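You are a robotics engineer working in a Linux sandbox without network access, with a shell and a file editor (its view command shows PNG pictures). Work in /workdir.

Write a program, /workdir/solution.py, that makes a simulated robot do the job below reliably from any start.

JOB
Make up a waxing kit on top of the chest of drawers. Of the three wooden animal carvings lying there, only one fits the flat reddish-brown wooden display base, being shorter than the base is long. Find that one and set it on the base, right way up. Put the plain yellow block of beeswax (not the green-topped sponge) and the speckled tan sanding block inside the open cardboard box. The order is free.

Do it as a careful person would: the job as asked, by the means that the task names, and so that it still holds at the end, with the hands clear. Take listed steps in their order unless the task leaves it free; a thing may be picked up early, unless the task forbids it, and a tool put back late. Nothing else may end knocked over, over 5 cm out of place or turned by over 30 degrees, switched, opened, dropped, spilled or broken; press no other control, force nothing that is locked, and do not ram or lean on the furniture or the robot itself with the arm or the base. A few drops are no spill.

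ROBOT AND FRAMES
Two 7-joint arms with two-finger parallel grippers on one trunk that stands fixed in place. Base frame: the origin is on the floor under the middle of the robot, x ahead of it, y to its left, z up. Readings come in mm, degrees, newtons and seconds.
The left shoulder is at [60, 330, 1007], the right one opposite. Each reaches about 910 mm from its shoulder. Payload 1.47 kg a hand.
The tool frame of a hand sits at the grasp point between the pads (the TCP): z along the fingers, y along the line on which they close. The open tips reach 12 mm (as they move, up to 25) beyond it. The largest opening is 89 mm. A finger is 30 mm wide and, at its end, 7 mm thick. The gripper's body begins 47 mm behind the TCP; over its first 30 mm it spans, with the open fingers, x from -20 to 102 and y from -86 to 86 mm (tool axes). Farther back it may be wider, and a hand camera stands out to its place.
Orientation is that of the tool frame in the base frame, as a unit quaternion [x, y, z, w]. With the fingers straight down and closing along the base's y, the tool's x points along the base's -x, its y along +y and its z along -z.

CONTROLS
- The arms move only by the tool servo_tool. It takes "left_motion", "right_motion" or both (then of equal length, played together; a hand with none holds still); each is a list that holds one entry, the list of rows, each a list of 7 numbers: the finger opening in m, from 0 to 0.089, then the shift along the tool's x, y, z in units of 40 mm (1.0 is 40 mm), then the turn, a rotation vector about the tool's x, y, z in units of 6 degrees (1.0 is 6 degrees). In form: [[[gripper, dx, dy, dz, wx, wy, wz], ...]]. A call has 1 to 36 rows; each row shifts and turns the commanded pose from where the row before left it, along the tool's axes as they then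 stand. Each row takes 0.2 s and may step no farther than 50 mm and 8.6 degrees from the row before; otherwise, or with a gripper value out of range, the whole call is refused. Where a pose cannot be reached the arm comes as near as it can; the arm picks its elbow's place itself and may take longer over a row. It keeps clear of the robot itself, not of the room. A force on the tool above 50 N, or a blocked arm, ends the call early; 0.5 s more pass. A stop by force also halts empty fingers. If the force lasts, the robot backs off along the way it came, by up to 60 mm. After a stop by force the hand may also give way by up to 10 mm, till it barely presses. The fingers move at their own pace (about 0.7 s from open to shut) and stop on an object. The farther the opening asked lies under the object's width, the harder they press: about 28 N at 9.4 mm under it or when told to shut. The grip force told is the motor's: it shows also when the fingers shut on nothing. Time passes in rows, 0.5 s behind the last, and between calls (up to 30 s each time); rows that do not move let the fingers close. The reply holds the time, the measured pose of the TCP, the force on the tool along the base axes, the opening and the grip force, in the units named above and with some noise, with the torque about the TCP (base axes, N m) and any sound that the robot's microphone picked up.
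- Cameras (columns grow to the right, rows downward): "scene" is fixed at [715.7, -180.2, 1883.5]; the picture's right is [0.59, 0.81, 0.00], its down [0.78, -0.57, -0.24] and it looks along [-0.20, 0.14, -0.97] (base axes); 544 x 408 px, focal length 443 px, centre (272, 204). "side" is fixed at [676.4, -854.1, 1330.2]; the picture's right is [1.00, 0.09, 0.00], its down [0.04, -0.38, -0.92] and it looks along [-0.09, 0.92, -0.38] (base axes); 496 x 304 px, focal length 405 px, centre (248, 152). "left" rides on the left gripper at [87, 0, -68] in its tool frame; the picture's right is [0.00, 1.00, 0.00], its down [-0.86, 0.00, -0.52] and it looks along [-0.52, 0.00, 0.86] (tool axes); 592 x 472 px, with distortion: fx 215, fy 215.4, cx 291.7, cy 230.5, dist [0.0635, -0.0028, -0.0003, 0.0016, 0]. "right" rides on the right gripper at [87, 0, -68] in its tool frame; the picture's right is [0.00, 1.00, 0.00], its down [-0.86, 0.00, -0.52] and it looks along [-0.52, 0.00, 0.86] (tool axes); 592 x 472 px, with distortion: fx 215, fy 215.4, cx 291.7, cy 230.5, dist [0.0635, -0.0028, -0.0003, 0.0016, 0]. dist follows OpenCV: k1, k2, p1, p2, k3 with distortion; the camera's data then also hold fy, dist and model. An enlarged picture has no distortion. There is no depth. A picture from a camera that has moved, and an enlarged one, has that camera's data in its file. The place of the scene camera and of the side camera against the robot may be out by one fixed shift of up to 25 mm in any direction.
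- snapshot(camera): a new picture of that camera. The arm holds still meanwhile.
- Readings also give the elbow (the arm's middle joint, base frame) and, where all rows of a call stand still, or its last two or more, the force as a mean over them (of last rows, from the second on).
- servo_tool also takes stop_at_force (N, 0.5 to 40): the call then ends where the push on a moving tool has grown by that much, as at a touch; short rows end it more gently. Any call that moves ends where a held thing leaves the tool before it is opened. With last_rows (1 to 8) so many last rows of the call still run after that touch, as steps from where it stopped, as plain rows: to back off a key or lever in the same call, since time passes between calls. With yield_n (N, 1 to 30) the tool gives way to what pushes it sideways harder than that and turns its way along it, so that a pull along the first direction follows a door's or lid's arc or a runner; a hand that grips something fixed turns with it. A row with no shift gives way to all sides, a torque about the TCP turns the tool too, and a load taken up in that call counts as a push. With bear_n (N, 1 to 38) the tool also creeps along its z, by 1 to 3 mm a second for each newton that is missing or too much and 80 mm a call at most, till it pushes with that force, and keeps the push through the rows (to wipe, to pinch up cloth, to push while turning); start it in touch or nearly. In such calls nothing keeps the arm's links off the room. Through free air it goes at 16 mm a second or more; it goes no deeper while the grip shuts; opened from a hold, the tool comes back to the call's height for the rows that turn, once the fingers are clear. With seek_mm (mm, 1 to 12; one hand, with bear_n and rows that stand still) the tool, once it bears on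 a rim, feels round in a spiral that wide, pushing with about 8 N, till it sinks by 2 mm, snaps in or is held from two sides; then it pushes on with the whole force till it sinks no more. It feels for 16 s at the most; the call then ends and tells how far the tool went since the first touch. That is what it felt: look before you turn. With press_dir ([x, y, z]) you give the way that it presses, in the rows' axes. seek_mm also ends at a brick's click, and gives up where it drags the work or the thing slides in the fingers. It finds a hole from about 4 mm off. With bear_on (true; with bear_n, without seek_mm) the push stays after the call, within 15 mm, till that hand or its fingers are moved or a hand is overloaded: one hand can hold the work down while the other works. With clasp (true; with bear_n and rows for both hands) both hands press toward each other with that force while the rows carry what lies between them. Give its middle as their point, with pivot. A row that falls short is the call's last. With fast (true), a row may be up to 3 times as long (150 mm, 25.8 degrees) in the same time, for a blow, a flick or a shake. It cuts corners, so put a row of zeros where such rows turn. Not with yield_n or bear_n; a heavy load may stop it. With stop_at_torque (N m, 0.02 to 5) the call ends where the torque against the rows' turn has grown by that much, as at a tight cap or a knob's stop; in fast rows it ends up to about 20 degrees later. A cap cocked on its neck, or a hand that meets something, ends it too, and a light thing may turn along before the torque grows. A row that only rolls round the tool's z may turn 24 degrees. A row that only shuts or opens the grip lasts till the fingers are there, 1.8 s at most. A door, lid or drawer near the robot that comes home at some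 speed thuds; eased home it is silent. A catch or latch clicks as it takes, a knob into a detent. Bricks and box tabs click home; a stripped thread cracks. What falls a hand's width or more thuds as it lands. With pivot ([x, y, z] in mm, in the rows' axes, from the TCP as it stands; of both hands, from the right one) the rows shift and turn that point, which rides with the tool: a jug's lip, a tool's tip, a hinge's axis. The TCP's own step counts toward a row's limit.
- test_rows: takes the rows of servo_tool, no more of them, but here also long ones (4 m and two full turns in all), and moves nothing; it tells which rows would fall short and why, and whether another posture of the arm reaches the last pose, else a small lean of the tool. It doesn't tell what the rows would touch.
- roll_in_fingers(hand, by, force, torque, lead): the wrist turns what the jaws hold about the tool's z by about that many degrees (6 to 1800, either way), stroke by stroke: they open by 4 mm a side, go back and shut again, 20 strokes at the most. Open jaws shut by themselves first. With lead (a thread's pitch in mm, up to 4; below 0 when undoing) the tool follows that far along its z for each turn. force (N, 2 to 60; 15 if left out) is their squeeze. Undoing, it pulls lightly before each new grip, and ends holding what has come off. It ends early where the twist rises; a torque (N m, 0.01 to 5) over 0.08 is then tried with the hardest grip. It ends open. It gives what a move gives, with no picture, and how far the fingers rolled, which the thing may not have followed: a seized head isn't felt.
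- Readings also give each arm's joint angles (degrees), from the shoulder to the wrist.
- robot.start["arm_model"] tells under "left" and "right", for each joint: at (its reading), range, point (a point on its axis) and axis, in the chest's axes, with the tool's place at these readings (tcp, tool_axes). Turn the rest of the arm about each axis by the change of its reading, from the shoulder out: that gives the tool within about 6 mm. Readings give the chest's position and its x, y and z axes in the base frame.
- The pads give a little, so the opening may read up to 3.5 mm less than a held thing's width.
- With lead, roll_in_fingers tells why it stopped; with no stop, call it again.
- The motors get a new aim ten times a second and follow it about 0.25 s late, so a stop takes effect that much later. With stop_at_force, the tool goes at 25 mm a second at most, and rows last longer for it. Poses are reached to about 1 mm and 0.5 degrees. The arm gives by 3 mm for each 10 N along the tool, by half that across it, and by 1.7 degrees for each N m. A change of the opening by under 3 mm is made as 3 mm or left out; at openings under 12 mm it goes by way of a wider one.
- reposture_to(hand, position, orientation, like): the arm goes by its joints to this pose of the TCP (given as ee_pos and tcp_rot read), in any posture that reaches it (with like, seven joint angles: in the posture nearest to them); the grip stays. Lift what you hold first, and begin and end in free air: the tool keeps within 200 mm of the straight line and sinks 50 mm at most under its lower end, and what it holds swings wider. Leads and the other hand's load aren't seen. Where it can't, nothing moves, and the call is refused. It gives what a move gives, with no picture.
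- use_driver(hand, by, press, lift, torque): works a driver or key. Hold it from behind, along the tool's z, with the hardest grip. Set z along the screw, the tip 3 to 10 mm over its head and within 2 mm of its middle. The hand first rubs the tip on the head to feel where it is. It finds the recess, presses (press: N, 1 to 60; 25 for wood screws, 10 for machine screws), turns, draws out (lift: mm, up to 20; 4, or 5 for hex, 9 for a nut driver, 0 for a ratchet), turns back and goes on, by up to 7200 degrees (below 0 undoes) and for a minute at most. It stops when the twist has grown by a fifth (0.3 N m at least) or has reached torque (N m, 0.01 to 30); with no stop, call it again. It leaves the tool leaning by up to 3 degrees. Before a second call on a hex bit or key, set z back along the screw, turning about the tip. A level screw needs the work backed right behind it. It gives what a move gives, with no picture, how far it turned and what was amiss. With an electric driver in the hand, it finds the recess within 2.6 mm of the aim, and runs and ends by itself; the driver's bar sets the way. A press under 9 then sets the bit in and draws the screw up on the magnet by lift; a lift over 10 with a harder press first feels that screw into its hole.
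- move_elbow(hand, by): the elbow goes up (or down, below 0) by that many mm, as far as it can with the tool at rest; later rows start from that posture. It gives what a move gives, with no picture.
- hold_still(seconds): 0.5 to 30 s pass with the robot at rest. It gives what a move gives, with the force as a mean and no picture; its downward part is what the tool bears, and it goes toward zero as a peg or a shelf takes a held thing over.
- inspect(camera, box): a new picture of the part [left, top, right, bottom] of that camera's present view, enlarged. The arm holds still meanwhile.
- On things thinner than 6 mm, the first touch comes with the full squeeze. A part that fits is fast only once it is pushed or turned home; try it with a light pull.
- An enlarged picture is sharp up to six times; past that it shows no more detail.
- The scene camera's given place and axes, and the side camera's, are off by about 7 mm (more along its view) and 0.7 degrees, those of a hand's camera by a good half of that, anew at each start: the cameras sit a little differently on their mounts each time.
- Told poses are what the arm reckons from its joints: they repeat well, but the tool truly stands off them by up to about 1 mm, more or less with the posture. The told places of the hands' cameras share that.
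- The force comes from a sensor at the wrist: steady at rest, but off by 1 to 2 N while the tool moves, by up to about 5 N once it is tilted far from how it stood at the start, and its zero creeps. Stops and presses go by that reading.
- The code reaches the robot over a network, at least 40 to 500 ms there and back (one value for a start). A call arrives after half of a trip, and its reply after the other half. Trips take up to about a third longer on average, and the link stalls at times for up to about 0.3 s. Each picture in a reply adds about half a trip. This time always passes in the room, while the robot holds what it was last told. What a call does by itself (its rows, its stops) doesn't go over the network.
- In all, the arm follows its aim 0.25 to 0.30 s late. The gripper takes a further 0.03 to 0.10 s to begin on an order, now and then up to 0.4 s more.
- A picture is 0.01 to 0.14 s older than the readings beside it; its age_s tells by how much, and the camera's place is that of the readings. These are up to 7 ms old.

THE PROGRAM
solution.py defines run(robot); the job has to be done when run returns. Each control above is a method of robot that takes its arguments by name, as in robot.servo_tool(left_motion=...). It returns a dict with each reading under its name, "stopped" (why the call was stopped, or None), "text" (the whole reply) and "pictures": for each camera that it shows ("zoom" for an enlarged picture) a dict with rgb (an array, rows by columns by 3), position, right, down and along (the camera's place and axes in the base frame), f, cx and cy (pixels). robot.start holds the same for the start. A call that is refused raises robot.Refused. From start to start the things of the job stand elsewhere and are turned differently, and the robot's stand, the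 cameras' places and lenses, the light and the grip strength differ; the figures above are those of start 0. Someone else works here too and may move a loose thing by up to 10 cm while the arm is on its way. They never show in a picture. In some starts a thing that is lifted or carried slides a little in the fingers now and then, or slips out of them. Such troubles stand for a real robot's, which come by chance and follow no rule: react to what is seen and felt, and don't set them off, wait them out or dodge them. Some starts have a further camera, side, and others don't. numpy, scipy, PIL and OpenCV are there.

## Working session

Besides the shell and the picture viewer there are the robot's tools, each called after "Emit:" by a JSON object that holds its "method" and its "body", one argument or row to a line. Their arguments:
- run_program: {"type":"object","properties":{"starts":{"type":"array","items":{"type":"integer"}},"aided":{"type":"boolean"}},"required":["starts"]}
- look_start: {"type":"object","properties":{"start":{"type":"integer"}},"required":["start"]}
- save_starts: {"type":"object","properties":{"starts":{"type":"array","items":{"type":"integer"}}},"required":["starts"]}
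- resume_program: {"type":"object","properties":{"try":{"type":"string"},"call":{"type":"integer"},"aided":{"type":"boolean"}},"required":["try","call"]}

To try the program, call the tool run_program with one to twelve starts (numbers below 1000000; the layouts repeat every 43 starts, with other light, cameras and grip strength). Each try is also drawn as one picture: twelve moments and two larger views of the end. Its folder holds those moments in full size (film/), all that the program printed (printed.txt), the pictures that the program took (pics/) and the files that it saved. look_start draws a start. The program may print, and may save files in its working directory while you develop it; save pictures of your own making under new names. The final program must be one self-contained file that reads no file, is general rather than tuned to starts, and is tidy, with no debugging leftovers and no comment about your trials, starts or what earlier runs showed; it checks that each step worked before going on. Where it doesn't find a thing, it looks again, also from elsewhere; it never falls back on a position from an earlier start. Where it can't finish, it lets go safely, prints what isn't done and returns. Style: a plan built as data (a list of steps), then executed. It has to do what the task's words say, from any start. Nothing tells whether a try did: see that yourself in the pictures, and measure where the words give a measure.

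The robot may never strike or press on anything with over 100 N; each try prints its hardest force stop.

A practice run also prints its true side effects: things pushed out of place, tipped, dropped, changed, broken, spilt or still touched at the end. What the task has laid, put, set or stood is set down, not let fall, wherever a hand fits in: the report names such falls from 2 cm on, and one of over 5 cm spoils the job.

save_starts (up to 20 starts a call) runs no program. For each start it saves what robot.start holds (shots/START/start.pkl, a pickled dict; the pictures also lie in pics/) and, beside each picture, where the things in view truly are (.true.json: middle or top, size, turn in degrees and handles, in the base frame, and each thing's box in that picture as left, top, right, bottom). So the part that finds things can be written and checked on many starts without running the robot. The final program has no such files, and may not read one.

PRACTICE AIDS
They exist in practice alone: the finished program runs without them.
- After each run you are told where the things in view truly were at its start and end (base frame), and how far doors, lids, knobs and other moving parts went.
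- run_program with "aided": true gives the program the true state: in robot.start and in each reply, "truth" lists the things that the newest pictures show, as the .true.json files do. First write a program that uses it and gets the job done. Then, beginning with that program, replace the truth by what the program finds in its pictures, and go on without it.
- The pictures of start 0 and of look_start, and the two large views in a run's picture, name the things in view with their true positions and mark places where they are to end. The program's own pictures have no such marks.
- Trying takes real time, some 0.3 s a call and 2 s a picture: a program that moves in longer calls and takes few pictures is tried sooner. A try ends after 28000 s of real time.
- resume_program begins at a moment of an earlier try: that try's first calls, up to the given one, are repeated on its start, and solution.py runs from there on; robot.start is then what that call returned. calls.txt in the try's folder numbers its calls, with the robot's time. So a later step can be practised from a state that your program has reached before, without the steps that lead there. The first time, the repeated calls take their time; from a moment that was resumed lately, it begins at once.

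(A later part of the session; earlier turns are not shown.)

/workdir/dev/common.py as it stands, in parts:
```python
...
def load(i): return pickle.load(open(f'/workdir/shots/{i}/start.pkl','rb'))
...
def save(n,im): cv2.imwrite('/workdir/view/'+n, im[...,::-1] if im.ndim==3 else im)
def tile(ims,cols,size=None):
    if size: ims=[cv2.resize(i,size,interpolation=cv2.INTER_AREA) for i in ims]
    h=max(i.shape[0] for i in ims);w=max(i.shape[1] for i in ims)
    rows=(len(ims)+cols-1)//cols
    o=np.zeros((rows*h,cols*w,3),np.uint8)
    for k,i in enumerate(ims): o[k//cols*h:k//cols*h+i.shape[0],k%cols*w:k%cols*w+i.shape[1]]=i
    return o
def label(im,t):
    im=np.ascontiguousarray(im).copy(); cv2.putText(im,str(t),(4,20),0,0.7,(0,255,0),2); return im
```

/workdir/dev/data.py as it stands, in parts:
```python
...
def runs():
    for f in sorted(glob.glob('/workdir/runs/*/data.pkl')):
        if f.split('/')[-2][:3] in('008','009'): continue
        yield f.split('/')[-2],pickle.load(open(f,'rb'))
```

```bash
cd /workdir/dev/src; cat c_plan.py
```

```text
# ---------------------------------------------------------------- planning

@dataclass
class Grasp:
    """A hand's pose in the frame of the thing it takes, and the thing's width between the pads."""
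    hand: str
    tool: np.ndarray
    width: float
    opening: float


@dataclass
class Packing:
    """How a block goes into the box. The knuckles are wider than the box, so it goes in askew."""
    tilt: float
    grip_at: float
    way: list                                  # along, across, height above the floor, turn


PACKING = {'sand': Packing(15, 20, [(-25, 0, 95, 25), (-25, 0, 55, 25), (-40, 0, 48, 40), (-40, 0, 0, 40)]),
           'wax': Packing(20, 14, [(46, 0, 95, 47), (46, 0, 55, 47), (57, 4, 45, 47), (57, 4, 0, 47)])}
STACKING = [(-25, 0, 95, 40), (-25, 0, 55, 40), (-38, 0, 48, 40), (-38, 0, 30, 40)]
SIDES = list(product((0, 180), (1, -1)))       # the box may be filled from either end, askew either way
HAND_ROOM = (pose(x=25), (170, 190))           # what the hand takes up round a block, clear of the box
BOX_ROOM = (250, 165)                          # the box with its flaps


def take_across(hand, thing, turn, tilt, grip_at, depth, roll=0.0, spare=18.0):
    """The grasp whose fingertips end depth under the top of a thing, closing across it."""
    width = thing.waist or thing.size[1 - turn // 90 % 2]
    tips = pose(yaw=turn) @ hand_pose(grip_at, 0, thing.size[2] - depth, 0, tilt, roll)
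    return Grasp(hand, backed_off(tips, fingertip(width)), width, min(OPEN, width + spare))


def packing_grasp(hand, block, turn):
    how = PACKING[block.name]
    return take_across(hand, block, turn, how.tilt, how.grip_at, 13)


def way_in(way, side):
    """The poses of a block on its way into the box, in the box's frame."""
    along, across, height, turn = np.array(way, float).T
    end, sense = side
    return pose(yaw=end) @ pose(along, sense * across, height + CARD, sense * turn)


def packing_slack(hand, box_at, side, names):
    """How much reach is to spare all along the way in, with the box at these poses."""
    tools = np.concatenate([way_in(PACKING[name].way, side)
                            @ packing_grasp(hand, Thing(name, pose(), SIZES[name]), 0).tool for name in names])
    return np.min([slack(hand, box_at @ tool) for tool in tools], axis=0)


class World:
    """What is known of the things on the top, and the moves that are possible among them."""

    def __init__(self):
        self.things = {}
        self.edges = np.zeros((0, 3))          # of the top: outward normal and distance

    def __getitem__(self, name):
        if name not in self.things:
            raise Trouble(f'the {WORDS[name]} was not found')
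        return self.things[name]

    def others(self, *names):
        return [thing for name, thing in self.things.items() if name not in names]

    def solids(self, *left_out):
        return [solid for thing in self.others(*left_out) for solid in thing.solids()]

    def overhang(self, at, size):
        """How far a rectangle at these poses sticks out over each edge of the top."""
        points = apply(at, np.c_[corners(np.array(size[:2]) / 2), np.zeros(4)])
        return (points[..., :2] @ self.edges[:, :2].T - self.edges[:, 2]).max(-2)

    def in_box(self, name):
        if name not in self.things or 'box' not in self.things:
            return False
        return gap(self['box'].at, (200, 110), self[name].at, (1, 1)) < 0

    def loose_blocks(self):
        return [name for name in PACKING if not self.in_box(name)]

    def has_room(self, grasp, at, *left_out, margin=4.0):
        """Whether the open hand can come straight to this grasp on a thing at that pose."""
        tools = backed_off(at @ grasp.tool, np.array([0, 0.5, 1]) * STANDOFF)
        if slack(grasp.hand, tools).min() < 2 * margin:
            return False
        if apply(tools[0], hand_points(grasp.width))[:, 2].min() < TOP + 1.5:
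            return False
        solids = [solid for thing in self.others(*left_out) if thing.size[2] > 3 for solid in thing.solids()]
        return clearance(apply(tools, hand_points(grasp.opening)), solids) > margin

    def route(self, hand, start, goal, points, *left_out):
        """The lowest way from start to goal that keeps the hand and its load clear of everything."""
        solids = self.solids(*left_out)
        best = (-np.inf, None)
        for height in np.arange(max(start[2, 3], goal[2, 3]), TOP + 420, 15):
            ends = [pose(z=height - end[2, 3]) @ end for end in (start, goal)]
            if abs(wrist_turn(hand, start) - wrist_turn(hand, goal)) > 120:
                middle = (start[:2, 3] + goal[:2, 3]) / 2
                ends.insert(1, hand_pose(*middle, height, outward(hand, middle), 20))
            ends = [within_reach(hand, end) for end in ends]
            tools = np.concatenate([ends[0][None]] + [between(a, b, 12, 6) for a, b in zip(ends, ends[1:])])
            swept = apply(tools, points)
            room = min(clearance(swept, solids), swept[..., 2].min() - TOP - 10)
            if room > 14:
                return ends + [goal]
            best = max(best, (room, ends + [goal]), key=lambda entry: entry[0])
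        if best[1] is None:
            return [goal]
        raise Trouble('there is no clear way for the hand')

    # -- the carving

    def mounting(self):
        """A grasp on the carving and a pose for it on the base, lengthwise if the arm can."""
        carving, base = self['carving'], self['base']
        hands = sorted(SHOULDERS, key=lambda hand: hand != nearer_hand(base.xy))
        for askew, hand, tilt in product((0, 12, 25, 90, 40, 75, 55), hands, (25, 35, 45, 15)):
            for turn, end, sense in product((0, 180), (0, 180), (1, -1)):
                grasp = carving_grasp(hand, carving, turn, tilt)
                place = base.at @ pose(z=base.size[2], yaw=end + sense * askew)
                if (self.has_room(grasp, place, 'carving', 'base', margin=6)
                        and self.has_room(grasp, carving.at, 'carving', margin=5)
                        and max(abs(wrist_turn(hand, at @ grasp.tool)) for at in (place, carving.at)) < 100):
                    return grasp, place
        raise Trouble('there is no room for the hand to move the carving')

    # -- the blocks

    def grasp_to_pack(self, hand, name, margin=4.0):
        """The packing grasp on a block as it lies, or None."""
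        block = self[name]
        if block.size != SIZES[name]:
            return None
        grasps = sorted((packing_grasp(hand, block, turn) for turn in (0, 180)),
                        key=lambda grasp: abs(wrist_turn(hand, block.at @ grasp.tool)))
        return next((grasp for grasp in grasps if self.has_room(grasp, block.at, name, margin=margin)), None)

    def shifting(self, name, hand, box_way):
        """A grasp on a block and a free place from where that hand can pack it, off the box's way."""
        block, box = self[name], self['box']
        reach, side, turn = np.meshgrid(np.arange(380, 720, 15), np.arange(-60, 61, 2), np.arange(-90, 91, 15))
        heading = np.radians(outward(hand, box_way[-1][:2, 3]) + side.ravel())
        x, y = SHOULDERS[hand][:2, None] + reach.ravel() * np.array([np.cos(heading), np.sin(heading)])
        spots = pose(x, y, TOP, np.degrees(heading) + turn.ravel())
        spots = spots[self.overhang(spots, block.size).max(-1) < -8]
        free = slack(hand, spots @ packing_grasp(hand, block, 0).tool) > 30
        for at in box_way[::2]:
            free &= gap(spots, block.size, at, box.size) > 30
        for at in (box.at, box_way[-1]):
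            free &= gap(spots @ HAND_ROOM[0], HAND_ROOM[1], at, BOX_ROOM) > 5
        for other in self.others(name, 'box'):
            flat = other.size[2] <= 3
            free &= gap(spots, np.add(block.size, (0, 0 if flat else 50, 0)), other.at, other.size) > 12
            if other.name in PACKING:
                free &= gap(spots, block.size, other.at, np.add(other.size, (0, 50, 0))) > 12
        spots = spots[free]
        cost = np.linalg.norm(spots[:, :2, 3] - block.xy, axis=1) + 2 * np.abs(wrist_turn(hand, spots))
        spots = spots[np.argsort(cost + 3 * np.maximum(0, 30 + self.overhang(spots, block.size).max(-1)))]
        for picker, grasp, level in self.grasps_to_shift(name):
            for spot in spots[slack(picker, spots @ level.tool) > 15][:12]:
                if self.has_room(level, spot, name):
                    return grasp, level, spot
        return None

    def grasps_to_shift(self, name):
        """Grasps on a block, plainest first, each with the level grasp that it leads to."""
        block = self[name]
        hands = sorted(SHOULDERS, key=lambda hand: hand != nearer_hand(block.xy))
        for roll, spare, turn, tilt, back, hand in product((0, 7, -7, 14, -14), (18, 9), (0, 180, 90, 270),
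                                                           (15, 0, 30, 42), (0, 15), hands):
            depth = block.size[2] - 4 - 15 * np.sin(np.radians(tilt)) - 38 * abs(np.sin(np.radians(roll)))
            depth = min(depth, 20)
            grasp = take_across(hand, block, turn, tilt, -back, depth, roll, spare)
            if grasp.width < OPEN - 6 and self.has_room(grasp, block.at, name):
                level = take_across(hand, block, turn, tilt, -back, depth, 0, 10)
                for end in (0, 180):
                    yield hand, grasp, replace(level, tool=pose(yaw=end) @ level.tool)

    # -- the box

    def pinches(self):
        """Grasps on the box's flaps, with the fingers in the flap's plane."""
        box = self['box']
        found = []
        for k, sense, tilt, hand in product(range(4), (1, -1), (25, 44), SHOULDERS):
            for back in (12,) if k % 2 == 0 else (0, 55):
                tool = box.flap(k) @ hand_pose(0, -sense * back, 53, 90 * sense, tilt)
                found.append((k, Grasp(hand, tool, CARD, 32.0)))
        return found

    def pinch_slack(self, k, pinch, box_at):
        """The reach to spare for a pinch; flaps that face away, toward the wall, are left alone."""
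        tools = box_at @ pinch.tool
        facing = wrap(yaw_of(box_at) + 90 * k - outward(pinch.hand, tools[..., :2, 3]))
        room = np.minimum(slack(pinch.hand, tools), slack(pinch.hand, backed_off(tools)))
        return np.where((np.abs(facing) > 50) & (np.abs(wrist_turn(pinch.hand, tools)) < 115), room, -np.inf)

    def box_ways(self, home, left_out):
        """The shortest ways on which the box can slide from home, on a grid of poses.

        Returns the poses, the cost of getting to each and a function that gives the way there.
        """
        size, step = self['box'].size, 12.0
        grid = np.meshgrid(np.arange(-30, 31), np.arange(-30, 31), np.arange(-6, 7), indexing='ij')
        x, y, turn = (axis.ravel() for axis in grid)
        poses = pose(home[0, 3] + step * x, home[1, 3] + step * y, TOP, yaw_of(home) + 9 * turn)
        start = len(poses) // 2
        usable = (self.overhang(poses, size) <= np.maximum(self.overhang(home, size) + 2, -12)).all(-1)
        tight = np.zeros(len(poses))
        for other in self.others('box', *left_out):
            room = gap(poses, size, other.at, other.size)
            usable &= room >= min(room[start] - 1, 12)
            tight = np.maximum(tight, 1 - room / 35)
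        usable[usable] = np.max([self.pinch_slack(k, pinch, poses[usable]) for k, pinch in self.pinches()], 0) > 14
        usable[start] = True
        index = np.pad(np.where(usable, np.arange(len(poses)), -1).reshape(grid[0].shape), 1, constant_values=-1)
        links = []
        for move in product((-1, 0, 1), repeat=3):
            there = np.roll(index, move, (0, 1, 2))
            both = (index >= 0) & (there >= 0)
            length = step * np.linalg.norm(np.multiply(move, (1, 1, 1.5)))
            links.append((index[both], there[both], length * (1 + 2 * tight[there[both]])))
        source, target, length = (np.concatenate(part) for part in zip(*links))
        graph = sparse.csr_matrix((length, (source, target)), shape=(len(poses),) * 2)
        cost, previous = dijkstra(graph, indices=start, return_predecessors=True)

        def way_to(node):
            nodes = [node]
            while nodes[-1] != start:
                nodes.append(previous[nodes[-1]])
            return poses[nodes[::-1]]

        return poses, cost + 60 * tight, way_to

    def loading(self):
        """Where to draw the box so that the blocks can be packed, and what to shift beforehand.

        Returns the box's way there and a shifting (name, grasp, level grasp, spot) or None.
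        """
        loose = self.loose_blocks()
        packed = [name for name in PACKING if name not in loose]
        choices = [[]] + [[name] for name in loose] + [loose] * (len(loose) > 1)
        plans = []
        for shifted in choices:
            poses, cost, way_to = self.box_ways(self['box'].at, shifted + packed)
            for hand in SHOULDERS:
                staying = [name for name in loose if name not in shifted]
                bare = World()
                bare.things = {name: thing for name, thing in self.things.items() if name not in shifted + ['box']}
                grasps = {name: bare.grasp_to_pack(hand, name, margin=6) for name in staying}
                if None in grasps.values():
                    continue
                nodes = np.flatnonzero(np.isfinite(cost))
                nodes = nodes[np.max([packing_slack(hand, poses[nodes], side, loose) for side in self.sides()], 0) > 20]
                for name, grasp in grasps.items():
                    turned = self[name].at @ pose(yaw=yaw_of(grasp.tool)) @ HAND_ROOM[0]
                    nodes = nodes[gap(poses[nodes], BOX_ROOM, turned, HAND_ROOM[1]) > 0]
                nodes = nodes[np.argsort(cost[nodes])]
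                plans += [(cost[node] + 200 * len(shifted), hand, shifted, way_to(node))
                          for node in nodes[[k for k in (0, 10, 40, 150, 500) if k < len(nodes)]]]
        for _, hand, shifted, way in sorted(plans, key=lambda plan: plan[0]):
            for order in (shifted, shifted[::-1]):
                trial, moves = World(), []
                trial.things, trial.edges = dict(self.things), self.edges
                for name in order:
                    move = trial.shifting(name, hand, way)
                    if move:
                        moves.append((name, *move))
                        trial.things[name] = replace(self[name], at=move[2])
                if len(moves) == len(order):
                    return way, moves[0] if moves else None
        raise Trouble('the box cannot be brought within reach')

    def sides(self):
        """The ways to fill the box that go with how a block already lies in it."""
        for name in PACKING:
            if self.in_box(name):
                lies = np.linalg.inv(self['box'].at) @ self[name].at

                def misfit(side):
                    meant = way_in(PACKING[name].way, side)[-1]
                    return apart(lies, meant)[0] + abs(wrap(yaw_of(lies) - yaw_of(meant), 180))

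                return [min(SIDES, key=misfit)]
        return SIDES


def carving_grasp(hand, carving, turn, tilt):
    """Across the body, with the fingers' lowest corner just above the top, between the limbs."""
    lean = np.radians(tilt)
    grip_at = (carving.grip_at if turn == 0 else -carving.grip_at) + 15 * np.cos(lean) - 5
    return take_across(hand, carving, turn, tilt, grip_at, carving.size[2] - 3 - 15 * np.sin(lean), spare=16)
```

```bash
cd /workdir/dev/src; cat d_exec.py; cat z_aided.py; cd ..; cat common.py data.py t_fit.py t_show.py
```

```text
# ---------------------------------------------------------------- moving an arm

class Arm:
    """One arm with its gripper and camera."""

    def __init__(self, robot, hand):
        self.robot, self.hand = robot, hand
        self.order = OPEN                      # the opening asked of the fingers
        self.load = None                       # name of what it holds, and its grasp
        self.parked = False
        self.note(robot.start)
        self.mount = camera_mount(robot.start['pictures'][hand], self.width)

    def note(self, reply):
        self.at = np.eye(4)
        self.at[:3, :3] = Rotation.from_quat(reply[f'{self.hand}_tcp_rot']).as_matrix()
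        self.at[:3, 3] = reply[f'{self.hand}_ee_pos']
        self.width = reply[f'{self.hand}_grip_width']
        return reply['stopped']

    def play(self, rows, **options):
        motion = [[[self.order / 1000, *map(float, row)] for row in rows]]
        return self.note(self.robot.servo_tool(**{f'{self.hand}_motion': motion}, **options))

    def move(self, tools, step=30.0, turn=6.0, touch=None):
        """Go through the poses. With touch (N), stop where something is met and return True."""
        self.parked = False
        path = [self.at]
        for tool in tools:
            path += list(between(path[-1], tool, step, turn))
        steps = np.linalg.inv(path[:-1]) @ path[1:]
        rows = np.c_[steps[:, :3, 3] / 40, Rotation.from_matrix(steps[:, :3, :3]).as_rotvec(degrees=True) / 6]
        for first in range(0, len(rows), 36):
            stopped = self.play(rows[first:first + 36], **({'stop_at_force': touch} if touch else {}))
            DEBUG('move', self.hand, np.round(self.at[:3, 3]), np.round(apart(self.at, path[min(first + 36, len(rows))]), 1), round(self.width, 1), stopped)
            if self.load and self.width < self.load[1].width / 2:
                name, self.load = self.load[0], None
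                raise Trouble(f'the {WORDS[name]} slipped out of the fingers')
            if stopped and touch:
                return True
            if stopped:
                raise Trouble(f'the {self.hand} arm was stopped: {stopped}')
        distance, angle = apart(self.at, path[-1])
        if distance > 8 or angle > 5:
            raise Trouble(f'the {self.hand} arm fell short by {distance:.0f} mm and {angle:.0f} degrees')
        return False

    def grip(self, opening):
        self.order = float(min(opening, OPEN))
        self.play(np.zeros((1, 6)))
        DEBUG('grip', opening, self.width)
        return self.width

    def swing_to(self, tool):
        """Go by the joints to a pose in free air, ending with the elbow up."""
        start = self.robot.start
        joints = posture(start['arm_model'][self.hand], np.array(start['chest position']), tool)
        self.parked = False
        try:
            stopped = self.note(self.robot.reposture_to(
                hand=self.hand, position=tool[:3, 3].tolist(), like=joints.tolist(),
                orientation=Rotation.from_matrix(tool[:3, :3]).as_quat().tolist()))
        except self.robot.Refused as refusal:
            DEBUG('refused', refusal)
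            self.move([tool])
            return
        DEBUG('swing', self.hand, np.round(self.at[:3, 3]), np.round(apart(self.at, tool), 1), stopped)
        if stopped:
            raise Trouble(f'the {self.hand} arm was stopped: {stopped}')

    def rise(self):
        """Straight up, to above the box's flaps."""
        if self.at[2, 3] < FREE_HEIGHT - 10:
            self.move([within_reach(self.hand, pose(z=FREE_HEIGHT - self.at[2, 3]) @ self.at)])

    def park(self):
        if not self.parked:
            self.rise()
            side = np.sign(SHOULDERS[self.hand][1])
            self.swing_to(hand_pose(330, 300 * side, 1230, 0, 10))
            self.parked = True

    def settle(self):
        self.note(self.robot.hold_still(seconds=0.5))


FREE_HEIGHT = TOP + 225


# ---------------------------------------------------------------- the job

class Job:
    """The steps of the job. Each can be begun again after a mishap, and checks its own outcome."""

    def __init__(self, robot):
        self.robot = robot
        self.arms = {hand: Arm(robot, hand) for hand in SHOULDERS}
        self.world = World()
        self.home = None                       # where the box stood before it was drawn near

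    def use(self, hand):
        for other in self.arms.values():
            if other.hand != hand:
                other.park()
        return self.arms[hand]

    def look_at(self, name, hand=None):
        """Look from straight above a thing, following it if it is not where it was."""
        for _ in range(3):
            xy = self.world[name].xy
            arm = self.use(hand or nearer_hand(xy))
            heading = outward(arm.hand, xy)
            above = pose(*xy, yaw=heading) @ hand_pose(-45, 0, FREE_HEIGHT, 0, 31)
            arm.rise()
            arm.order = OPEN
            arm.swing_to(within_reach(arm.hand, above))
            if arm.width < OPEN - 3:
                arm.grip(OPEN)
            self.observe(arm, name)
            if np.linalg.norm(self.world[name].xy - xy) < 50:
                return

    def travel(self, arm, goal):
        points = hand_points(arm.load[1].width if arm.load else arm.order)
        if arm.load:
            name, grasp = arm.load
            points = np.r_[points, apply(np.linalg.inv(grasp.tool), self.world[name].outline())]
        arm.move(self.world.route(arm.hand, arm.at, goal, points, *(arm.load or ())[:1]))

    def approach(self, arm, name, tool):
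        """Bring the hand to a pose given in a thing's frame, and look at that thing once more."""
        before = self.world[name].at
        self.travel(arm, within_reach(arm.hand, before @ tool))
        self.observe(arm, name)
        distance, angle = apart(before, self.world[name].at)
        return distance < 12 and angle < 12

    def take(self, name, grasp):
        arm = self.use(grasp.hand)
        if arm.at[2, 3] > FREE_HEIGHT + 50:
            self.look_at(name, arm.hand)
        arm.order = grasp.opening
        if not self.approach(arm, name, backed_off(grasp.tool)):
            raise Trouble(f'the {WORDS[name]} is not where it was')
        tool = self.world[name].at @ grasp.tool
        arm.move([backed_off(tool, 45)])
        if arm.move([tool], step=4, touch=6) and apart(arm.at, tool)[0] > 3:
            raise Trouble(f'the fingers met something on the way to the {WORDS[name]}')
        width = arm.grip(0)
        if not grasp.width - (2 if name == 'box' else 8) < width < grasp.width + 5:
            raise Trouble(f'the fingers closed to {width:.0f} mm on the {WORDS[name]}')
        arm.load = name, grasp
        return arm

    def lift(self, arm):
        arm.move([backed_off(arm.at)], step=12)

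    def lower(self, arm, tool):
        """Lower the load till it rests. Returns how far above the pose meant the hand has stopped."""
        way = tool[:3, 3] - arm.at[:3, 3]
        way /= np.linalg.norm(way)
        arm.move([pose(*(-10 * way)) @ tool], step=5, touch=6)
        arm.move([pose(*(3 * way)) @ tool], step=1.5, touch=5)
        DEBUG('lowered', np.round(arm.at[:3, 3] - tool[:3, 3], 1))
        return arm.at[2, 3] - tool[2, 3]

    def let_go(self, arm, spare=7.0):
        name, grasp = arm.load
        arm.load = None
        arm.grip(max(grasp.width, arm.width) + spare)
        lies = arm.at @ np.linalg.inv(grasp.tool)
        self.world[name].at = pose(*lies[:2, 3], self.rest_height(name, lies), yaw_of(lies))

    def rest_height(self, name, at):
        base = self.world['base']
        if name == 'carving' and gap(base.at, base.size, at, (1, 1)) < 0:
            return TOP + base.size[2]
        return TOP + CARD if name != 'box' and gap(self.world['box'].at, SIZES['box'], at, (1, 1)) < 0 else TOP

    def set_down(self, arm, tool):
        self.travel(arm, backed_off(tool))
        self.lower(arm, tool)
        self.let_go(arm, 12)
        arm.move([backed_off(arm.at)], step=15)

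    def slide_box(self, way):
        """Slide the box along the way, as far as one pinch on a flap can take it."""
        world, best = self.world, (-1, None)
        for k, pinch in world.pinches():
            room = np.minimum.accumulate(world.pinch_slack(k, pinch, way))
            length = int((room > 8).sum())
            if length > 1 and length + min(room[length - 1], 60) / 100 > best[0]:
                best = length + min(room[length - 1], 60) / 100, k, pinch
        if best[1] is None:
            raise Trouble('no flap of the box can be reached')
        length, k, pinch = best
        on_flap = np.linalg.inv(world['box'].flap(k)) @ pinch.tool
        arm = self.take('box', pinch)
        pinch.tool = np.linalg.inv(world['box'].at) @ arm.at
        track = np.c_[way[:int(length), :2, 3], np.unwrap(yaw_of(way[:int(length)]), period=360)]
        track[1:-1] = (track[:-2] + track[1:-1] + track[2:]) / 3
        if arm.move(pose(track[1:, 0], track[1:, 1], TOP, track[1:, 2]) @ pinch.tool, step=6, turn=2.5, touch=14):
            raise Trouble('the box is held up on its way')
        self.let_go(arm, 24)
        arm.move([backed_off(arm.at)], step=15)
        self.look_at('box', arm.hand)

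    # -- steps

    def mount_carving(self):
        world = self.world
        self.look_at('base')
        self.look_at('carving')
        grasp, place = world.mounting()
        on_base = np.linalg.inv(world['base'].at) @ place
        arm = self.take('carving', grasp)
        self.lift(arm)
        self.approach(arm, 'base', backed_off(on_base @ grasp.tool))
        self.set_down(arm, world['base'].at @ on_base @ grasp.tool)
        self.look_at('base', arm.hand)

    def draw_box_near(self):
        world = self.world
        self.look_at('box')
        for _ in range(8):
            if self.packing_way(world.loose_blocks()):
                return
            way, shifting = world.loading()
            DEBUG('loading', np.round(way[-1][:2, 3]), round(yaw_of(way[-1])), len(way), shifting and (shifting[0], np.round(shifting[3][:2, 3])))
            if shifting:
                name, grasp, level, spot = shifting
                self.look_at(name, grasp.hand)
                arm = self.take(name, grasp)
                self.lift(arm)
                arm.load = name, level
                self.set_down(arm, spot @ level.tool)
                self.look_at(name, arm.hand)
            else:
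                self.home = world['box'].at if self.home is None else self.home
                self.slide_box(way)

    def packing_way(self, names):
        """The hand and the side of the box with which these blocks can be packed now, or None."""
        world = self.world
        room, hand, side = max((packing_slack(hand, world['box'].at, side, names), hand, side)
                               for hand in SHOULDERS for side in world.sides())
        return (hand, side) if room > 6 and all(world.grasp_to_pack(hand, name) for name in names) else None

    def pack(self, name):
        world = self.world
        self.look_at(name)
        hand, side = self.packing_way(world.loose_blocks())
        grasp = world.grasp_to_pack(hand, name)
        arm = self.take(name, grasp)
        self.lift(arm)
        way = way_in(PACKING[name].way, side) @ grasp.tool
        self.approach(arm, 'box', pose(z=70) @ way[0])
        tools = world['box'].at @ way
        arm.move([within_reach(hand, pose(z=70) @ tools[0]), tools[0]], step=12, turn=4)
        if arm.move(tools[1:3], step=5, turn=3, touch=8):
            raise Trouble(f'the {WORDS[name]} met the box on its way in')
        self.lower(arm, tools[3])
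        self.let_go(arm)
        arm.move([tools[2], tools[0]], step=10, turn=4)
        self.look_at('box', hand)

    def return_box(self):
        world = self.world
        for _ in range(4):
            if self.home is None or np.max(np.divide(apart(self.home, world['box'].at), (12, 6))) < 1:
                return
            poses, cost, way_to = world.box_ways(self.home, list(PACKING))
            box = world['box']
            miss = np.linalg.norm(poses[:, :2, 3] - box.xy, axis=1) + 2 * np.abs(wrap(yaw_of(poses) - yaw_of(box.at)))
            way = way_to(int(np.argmin(np.where(np.isfinite(cost), miss, np.inf))))[::-1]
            self.slide_box(np.concatenate([box.at[None], way[1:] if len(way) > 1 else way]))

import pickle
LOG = open('debug.txt', 'w')
def DEBUG(*a): print(*a, file=LOG, flush=True)
def camera_mount(p, w): return None
NAMES = {'wooden turtle carving': 'carving', 'sanded display base': 'base', 'beeswax block': 'wax', 'sanding block': 'sand', 'small mailer box': 'box'}
DATA = []
class Aided(Job):
    def learn(self, truth):
        truth = truth['things'] if isinstance(truth, dict) else truth
        W = self.world
        for t in truth:
            n = NAMES.get(t['name'], t['name'])
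            if any(a.load and a.load[0] == n for a in self.arms.values()): continue
            if n == 'box':
                old = W.things.get('box')
                W.things[n] = Thing(n, pose(*t.get('top',t.get('centre'))[:2], TOP, t['yaw']), SIZES[n])
                if old: W.things[n].leans = old.leans
            elif n == 'carving':
                W.things[n] = Thing(n, pose(*t['centre'][:2], t['foot_top_z'][0], t['yaw']), tuple(t['size']), waist=44., grip_at=-15.)
            elif n in SIZES:
                W.things[n] = Thing(n, pose(*t['centre'][:2], t['foot_top_z'][0], t['yaw'] + 90 * (t['size'][0] < t['size'][1])), SIZES[n])
            elif ('carving' in n or 'pasteboard' in n) and 'size' in t:
                W.things[n] = Thing(n, pose(*t['centre'][:2], TOP, t['yaw']), tuple(t['size']))
        for t in truth:
            if 'flap' in t['name'] and 'box' in W.things:
                q = apply(np.linalg.inv(W['box'].at), [t['pivot']])[0]
                k = int(round(bearing(q) / 90)) % 4
                W['box'].leans[k] = t['now'] - 90
    def observe(self, arm, name=None):
        arm.settle()
        r = self.robot.snapshot(camera=arm.hand); p = r['pictures'][arm.hand]; z = None
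        if False:
            d = self.world[name].at[:3, 3] - p['position']; dz = d @ p['along']
            u, v = p['cx'] + p['f'] * (d @ p['right']) / dz, p['cy'] + p['f'] * (d @ p['down']) / dz
            w = 215 * (230 if name == 'box' else 110) / dz
            box = [int(max(0, u - w)), int(max(0, v - w)), int(min(592, u + w)), int(min(472, v + w))]
            z = self.robot.inspect(camera=arm.hand, box=box)['pictures']['zoom']
        DATA.append(dict(hand=arm.hand, at=arm.at.copy(), width=arm.width, load=arm.load and (arm.load[0], arm.load[1].tool), name=name, pic=p, zoom=z, truth=r['truth']))
        self.learn(r['truth'])
    def survey(self):
        for a in self.arms.values(): a.park()
        r = self.robot.snapshot(camera='scene'); self.learn(r['truth'])
        DATA.append(dict(hand='scene', name=None, pic=r['pictures']['scene'], truth=r['truth']))
        for h, s in (('left', 1), ('right', -1)):
            arm = self.use(h); arm.swing_to(hand_pose(600, 220 * s, 1200, 0, 38)); self.observe(arm)
        card = self.world.things.get('pasteboard of price labels')
        front = (card.xy[0] - 70) if card else 520
        self.world.edges = np.array([[-1, 0, -front], [1, 0, front + 510], [0, -1, 410], [0, 1, 590.]])

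def run(robot):
    job = Aided(robot); job.learn(robot.start['truth'])
    try:
        job.survey()
        for step in (job.mount_carving, job.draw_box_near, lambda: job.pack('sand'), lambda: job.pack('wax'), job.return_box):
            for k in range(3):
                DEBUG('== step')
                try: step(); break
                except Trouble as e:
                    print('trouble', e); DEBUG('trouble', e)
                    for a in job.arms.values():
                        if a.load or k == 2: raise
                        if not a.parked:
                            a.grip(a.width + 10); a.move([backed_off(a.at, 40)])
        for a in job.arms.values(): a.park()
    except Exception as e:
        import traceback; print(traceback.format_exc()[-600:])
    pickle.dump(dict(start={k: v for k, v in robot.start.items()}, data=DATA), open('data.pkl', 'wb'))
import pickle, json, glob, numpy as np, cv2
def load(i): return pickle.load(open(f'/workdir/shots/{i}/start.pkl','rb'))
def truth(i):
    d={}
    for f in sorted(glob.glob(f'/workdir/shots/{i}/pics/*.true.json')):
        for t in json.load(open(f))['things']: d.setdefault(t['name'],t)
    return d
def save(n,im): cv2.imwrite('/workdir/view/'+n, im[...,::-1] if im.ndim==3 else im)
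def tile(ims,cols,size=None):
    if size: ims=[cv2.resize(i,size,interpolation=cv2.INTER_AREA) for i in ims]
    h=max(i.shape[0] for i in ims);w=max(i.shape[1] for i in ims)
    rows=(len(ims)+cols-1)//cols
    o=np.zeros((rows*h,cols*w,3),np.uint8)
    for k,i in enumerate(ims): o[k//cols*h:k//cols*h+i.shape[0],k%cols*w:k%cols*w+i.shape[1]]=i
    return o
def label(im,t):
    im=np.ascontiguousarray(im).copy(); cv2.putText(im,str(t),(4,20),0,0.7,(0,255,0),2); return im
import sys,glob,pickle,json,numpy as np,cv2,types
from common import *
def module(*parts):
    m=types.ModuleType('m'); sys.modules['m']=m
    src=''.join(open(f'/workdir/dev/src/{p}.py').read() for p in parts)
    open('/tmp/m.py','w').write(src)
    m.DEBUG=lambda *a:None
    exec(compile(src,'/tmp/m.py','exec'),m.__dict__); return m
NAMES={'wooden turtle carving':'carving','sanded display base':'base','beeswax block':'wax','sanding block':'sand','small mailer box':'box','pasteboard of price labels':'card','wooden stock whale carving':'whale','wooden reef shark carving':'shark','dish sponge':'sponge','wooden stock dolphin carving':'dolphin'}
def tr(truth):
    o={}
    for t in truth:
        n=NAMES.get(t['name'])
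        if n and n not in o:
            c=t.get('centre',t.get('top')); s=t.get('size',[0,0,0])
            o[n]=dict(xy=np.array(c[:2]),z=c[2],yaw=t.get('yaw',0)+90*(n=='base'),tilt=t.get('tilt',0),foot=t.get('foot_top_z',[860])[0])
    return o
def runs():
    for f in sorted(glob.glob('/workdir/runs/*/data.pkl')):
        if f.split('/')[-2][:3] in('008','009'): continue
        yield f.split('/')[-2],pickle.load(open(f,'rb'))
from data import *
import time,collections
M=module('a_geom','b_see')
def view(d,e,mounts):
    if e['hand']=='scene': return M.View(e['pic'])
    p=e['pic']; cam=np.eye(4); cam[:3]=np.array([p[k] for k in('right','down','along','position')]).T
    hid=M.hand_parts(e['at'],e['width'])
    if e['load']:
        n,tool=e['load']; size=M.SIZES.get(n,(86,89,24))
        hid+=M.Thing(n,e['at']@np.linalg.inv(tool),size).parts()
    return M.View(p,e['at']@mounts[e['hand']],hid)
def mounts_of(d): return {h:M.camera_mount(d['start']['pictures'][h],d['start'][h+'_grip_width']) for h in('left','right')}
if __name__=='__main__':
  E=collections.defaultdict(list); rng=np.random.default_rng(0)
  for r,d in runs():
    mounts=mounts_of(d)
    for i,e in enumerate(d['data']):
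        if e['hand']=='scene': continue
        v=view(d,e,mounts); t=tr(e['truth'])
        if 'card' in t: t['labels']=t['card']
        T={n:M.Thing(n,M.pose(*o['xy'],860,o['yaw']+90*(n=='labels')),M.SIZES[n]) for n,o in t.items() if n in M.SIZES and o['foot']<862}
        for n,th in T.items():
            free=v.free_of([T['box']] if n!='box' and 'box' in T else [])
            if v.shows(th,free)<.6: continue
            st=M.replace(th,at=th.at@M.pose(*rng.normal(0,2.5,2),0,rng.normal(0,2)))
            f,sc=v.refine(st,free); q=np.linalg.inv(th.at)@f.at
            tag=n+('*' if e['name']==n else '')+('h' if e['at'][2,3]>1070 else 'l')
            E[tag].append([*((f.xy-th.xy)@M.pose(yaw=M.yaw_of(e['at']))[:2,:2]),M.yaw_of(q),sc,*f.leans])
            if e['name']==n and (sc<.55 or np.hypot(*q[:2,3])>4): print(r,i,n,np.round(E[tag][-1],1))
  for k in sorted(E):
    a=np.array(E[k]); g=a[a[:,3]>.5]
    if not len(g): print(k,len(a)); continue
    print('%-9s %3d/%3d'%(k,len(g),len(a)),'mean',g[:,:3].mean(0).round(1),'rms',np.sqrt((g[:,:3]**2).mean(0)).round(1),'max',abs(g[:,:3]).max(0).round(1),np.percentile(a[:,3],[0,10,50]).round(2),(g[:,4:].mean(0).round(1),g[:,4:].std(0).round(1)) if 'box' in k else '')
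from t_fit import *
R=dict(runs()); ims=[]
for a in sys.argv[1:]:
    r,i,n=a.split(':'); d=R[r]; e=d['data'][int(i)]; v=view(d,e,mounts_of(d)); o=tr(e['truth'])['card' if n=='labels' else n]
    th=M.Thing(n,M.pose(*o['xy'],860,o['yaw']+90*(n=='labels')),M.SIZES[n]); f,sc=v.refine(th,v.seen)
    im=M.undistorted(e['pic'])[0].astype(np.uint8); im[~v.seen]=im[~v.seen]//2+[0,0,90]
    c=v.pixels(f.at[:3,3]+[0,0,20]); w=min(230,215*max(f.size)*(.7+.6*(n=='box'))/(v.camera[2,3]-880)); k=300/w
    A=np.array([[k,0,300-k*c[0]],[0,k,300-k*c[1]]]); im=cv2.warpAffine(im,A,(600,600),flags=cv2.INTER_CUBIC)
    for u in v.pixels(f.edge_points()[0]): cv2.circle(im,tuple(np.round(A@np.r_[u,1]).astype(int).tolist()),1,(0,255,0),-1)
    ims.append(label(im,f'{a} {sc:.2f}'))
save('g.png',tile(ims,3))
```

```bash
cd /workdir/dev; cat > t_v.py <<'E'
from t_fit import *
ims=[]
for r,d in list(runs())[:4]:
    for i in (0,1,2):
        e=d['data'][i]
        ims.append(label(cv2.resize(e['pic']['rgb'],(592,472)),r))
save('g.png',tile(ims,3))
E
python t_v.py; python - <<'E'
import json,glob
for f in sorted(glob.glob('/workdir/shots/0/pics/*scene*.true.json')):
    for t in json.load(open(f))['things']: print(t)
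E
```

```text
{'name': 'wooden turtle carving', 'centre': [541.0, 139.0, 872.0], 'size': [86.0, 89.0, 24.0], 'yaw': -35.0, 'tilt': 1, 'foot_top_z': [860.0, 884.0], 'box': [322, 160, 358, 193]}
{'name': 'sanded display base', 'centre': [700.0, 126.0, 870.0], 'size': [85.0, 120.0, 20.0], 'yaw': 31.0, 'tilt': 0, 'foot_top_z': [860.0, 880.0], 'box': [352, 201, 406, 263]}
{'name': 'beeswax block', 'centre': [618.0, -212.0, 872.0], 'size': [80.0, 50.0, 25.0], 'yaw': -72.0, 'tilt': 0, 'foot_top_z': [860.0, 885.0], 'box': [218, 269, 257, 311]}
{'name': 'small mailer box', 'top': [854.0, -121.0, 863.0], 'size': [210.0, 120.0], 'yaw': 124.0}
{'name': 'sanding block', 'centre': [658.0, -303.0, 875.0], 'size': [110.0, 62.0, 30.0], 'yaw': 2.0, 'tilt': 0, 'foot_top_z': [860.0, 890.0], 'box': [187, 301, 240, 360]}
{'name': 'dolphin price label', 'centre': [572.0, -112.0, 861.0], 'size': [26.0, 20.0, 0.0], 'yaw': -90.0, 'tilt': 0, 'foot_top_z': [861.0, 862.0], 'box': [256, 241, 269, 255]}
{'name': 'turtle price label', 'centre': [572.0, -62.0, 861.0], 'size': [26.0, 20.0, 0.0], 'yaw': -90.0, 'tilt': 0, 'foot_top_z': [861.0, 862.0], 'box': [273, 229, 287, 242]}
{'name': 'pasteboard of price labels', 'centre': [588.0, -87.0, 861.0], 'size': [70.0, 110.0, 1.0], 'yaw': 0.0, 'tilt': 0, 'foot_top_z': [860.0, 861.0], 'box': [247, 222, 303, 274]}
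{'name': 'shark price label', 'centre': [604.0, -112.0, 861.0], 'size': [26.0, 20.0, 0.0], 'yaw': -90.0, 'tilt': 0, 'foot_top_z': [861.0, 862.0], 'box': [264, 252, 278, 266]}
{'name': 'whale price label', 'centre': [604.0, -62.0, 861.0], 'size': [26.0, 20.0, 0.0], 'yaw': -90.0, 'tilt': 0, 'foot_top_z': [861.0, 862.0], 'box': [281, 240, 295, 253]}
```

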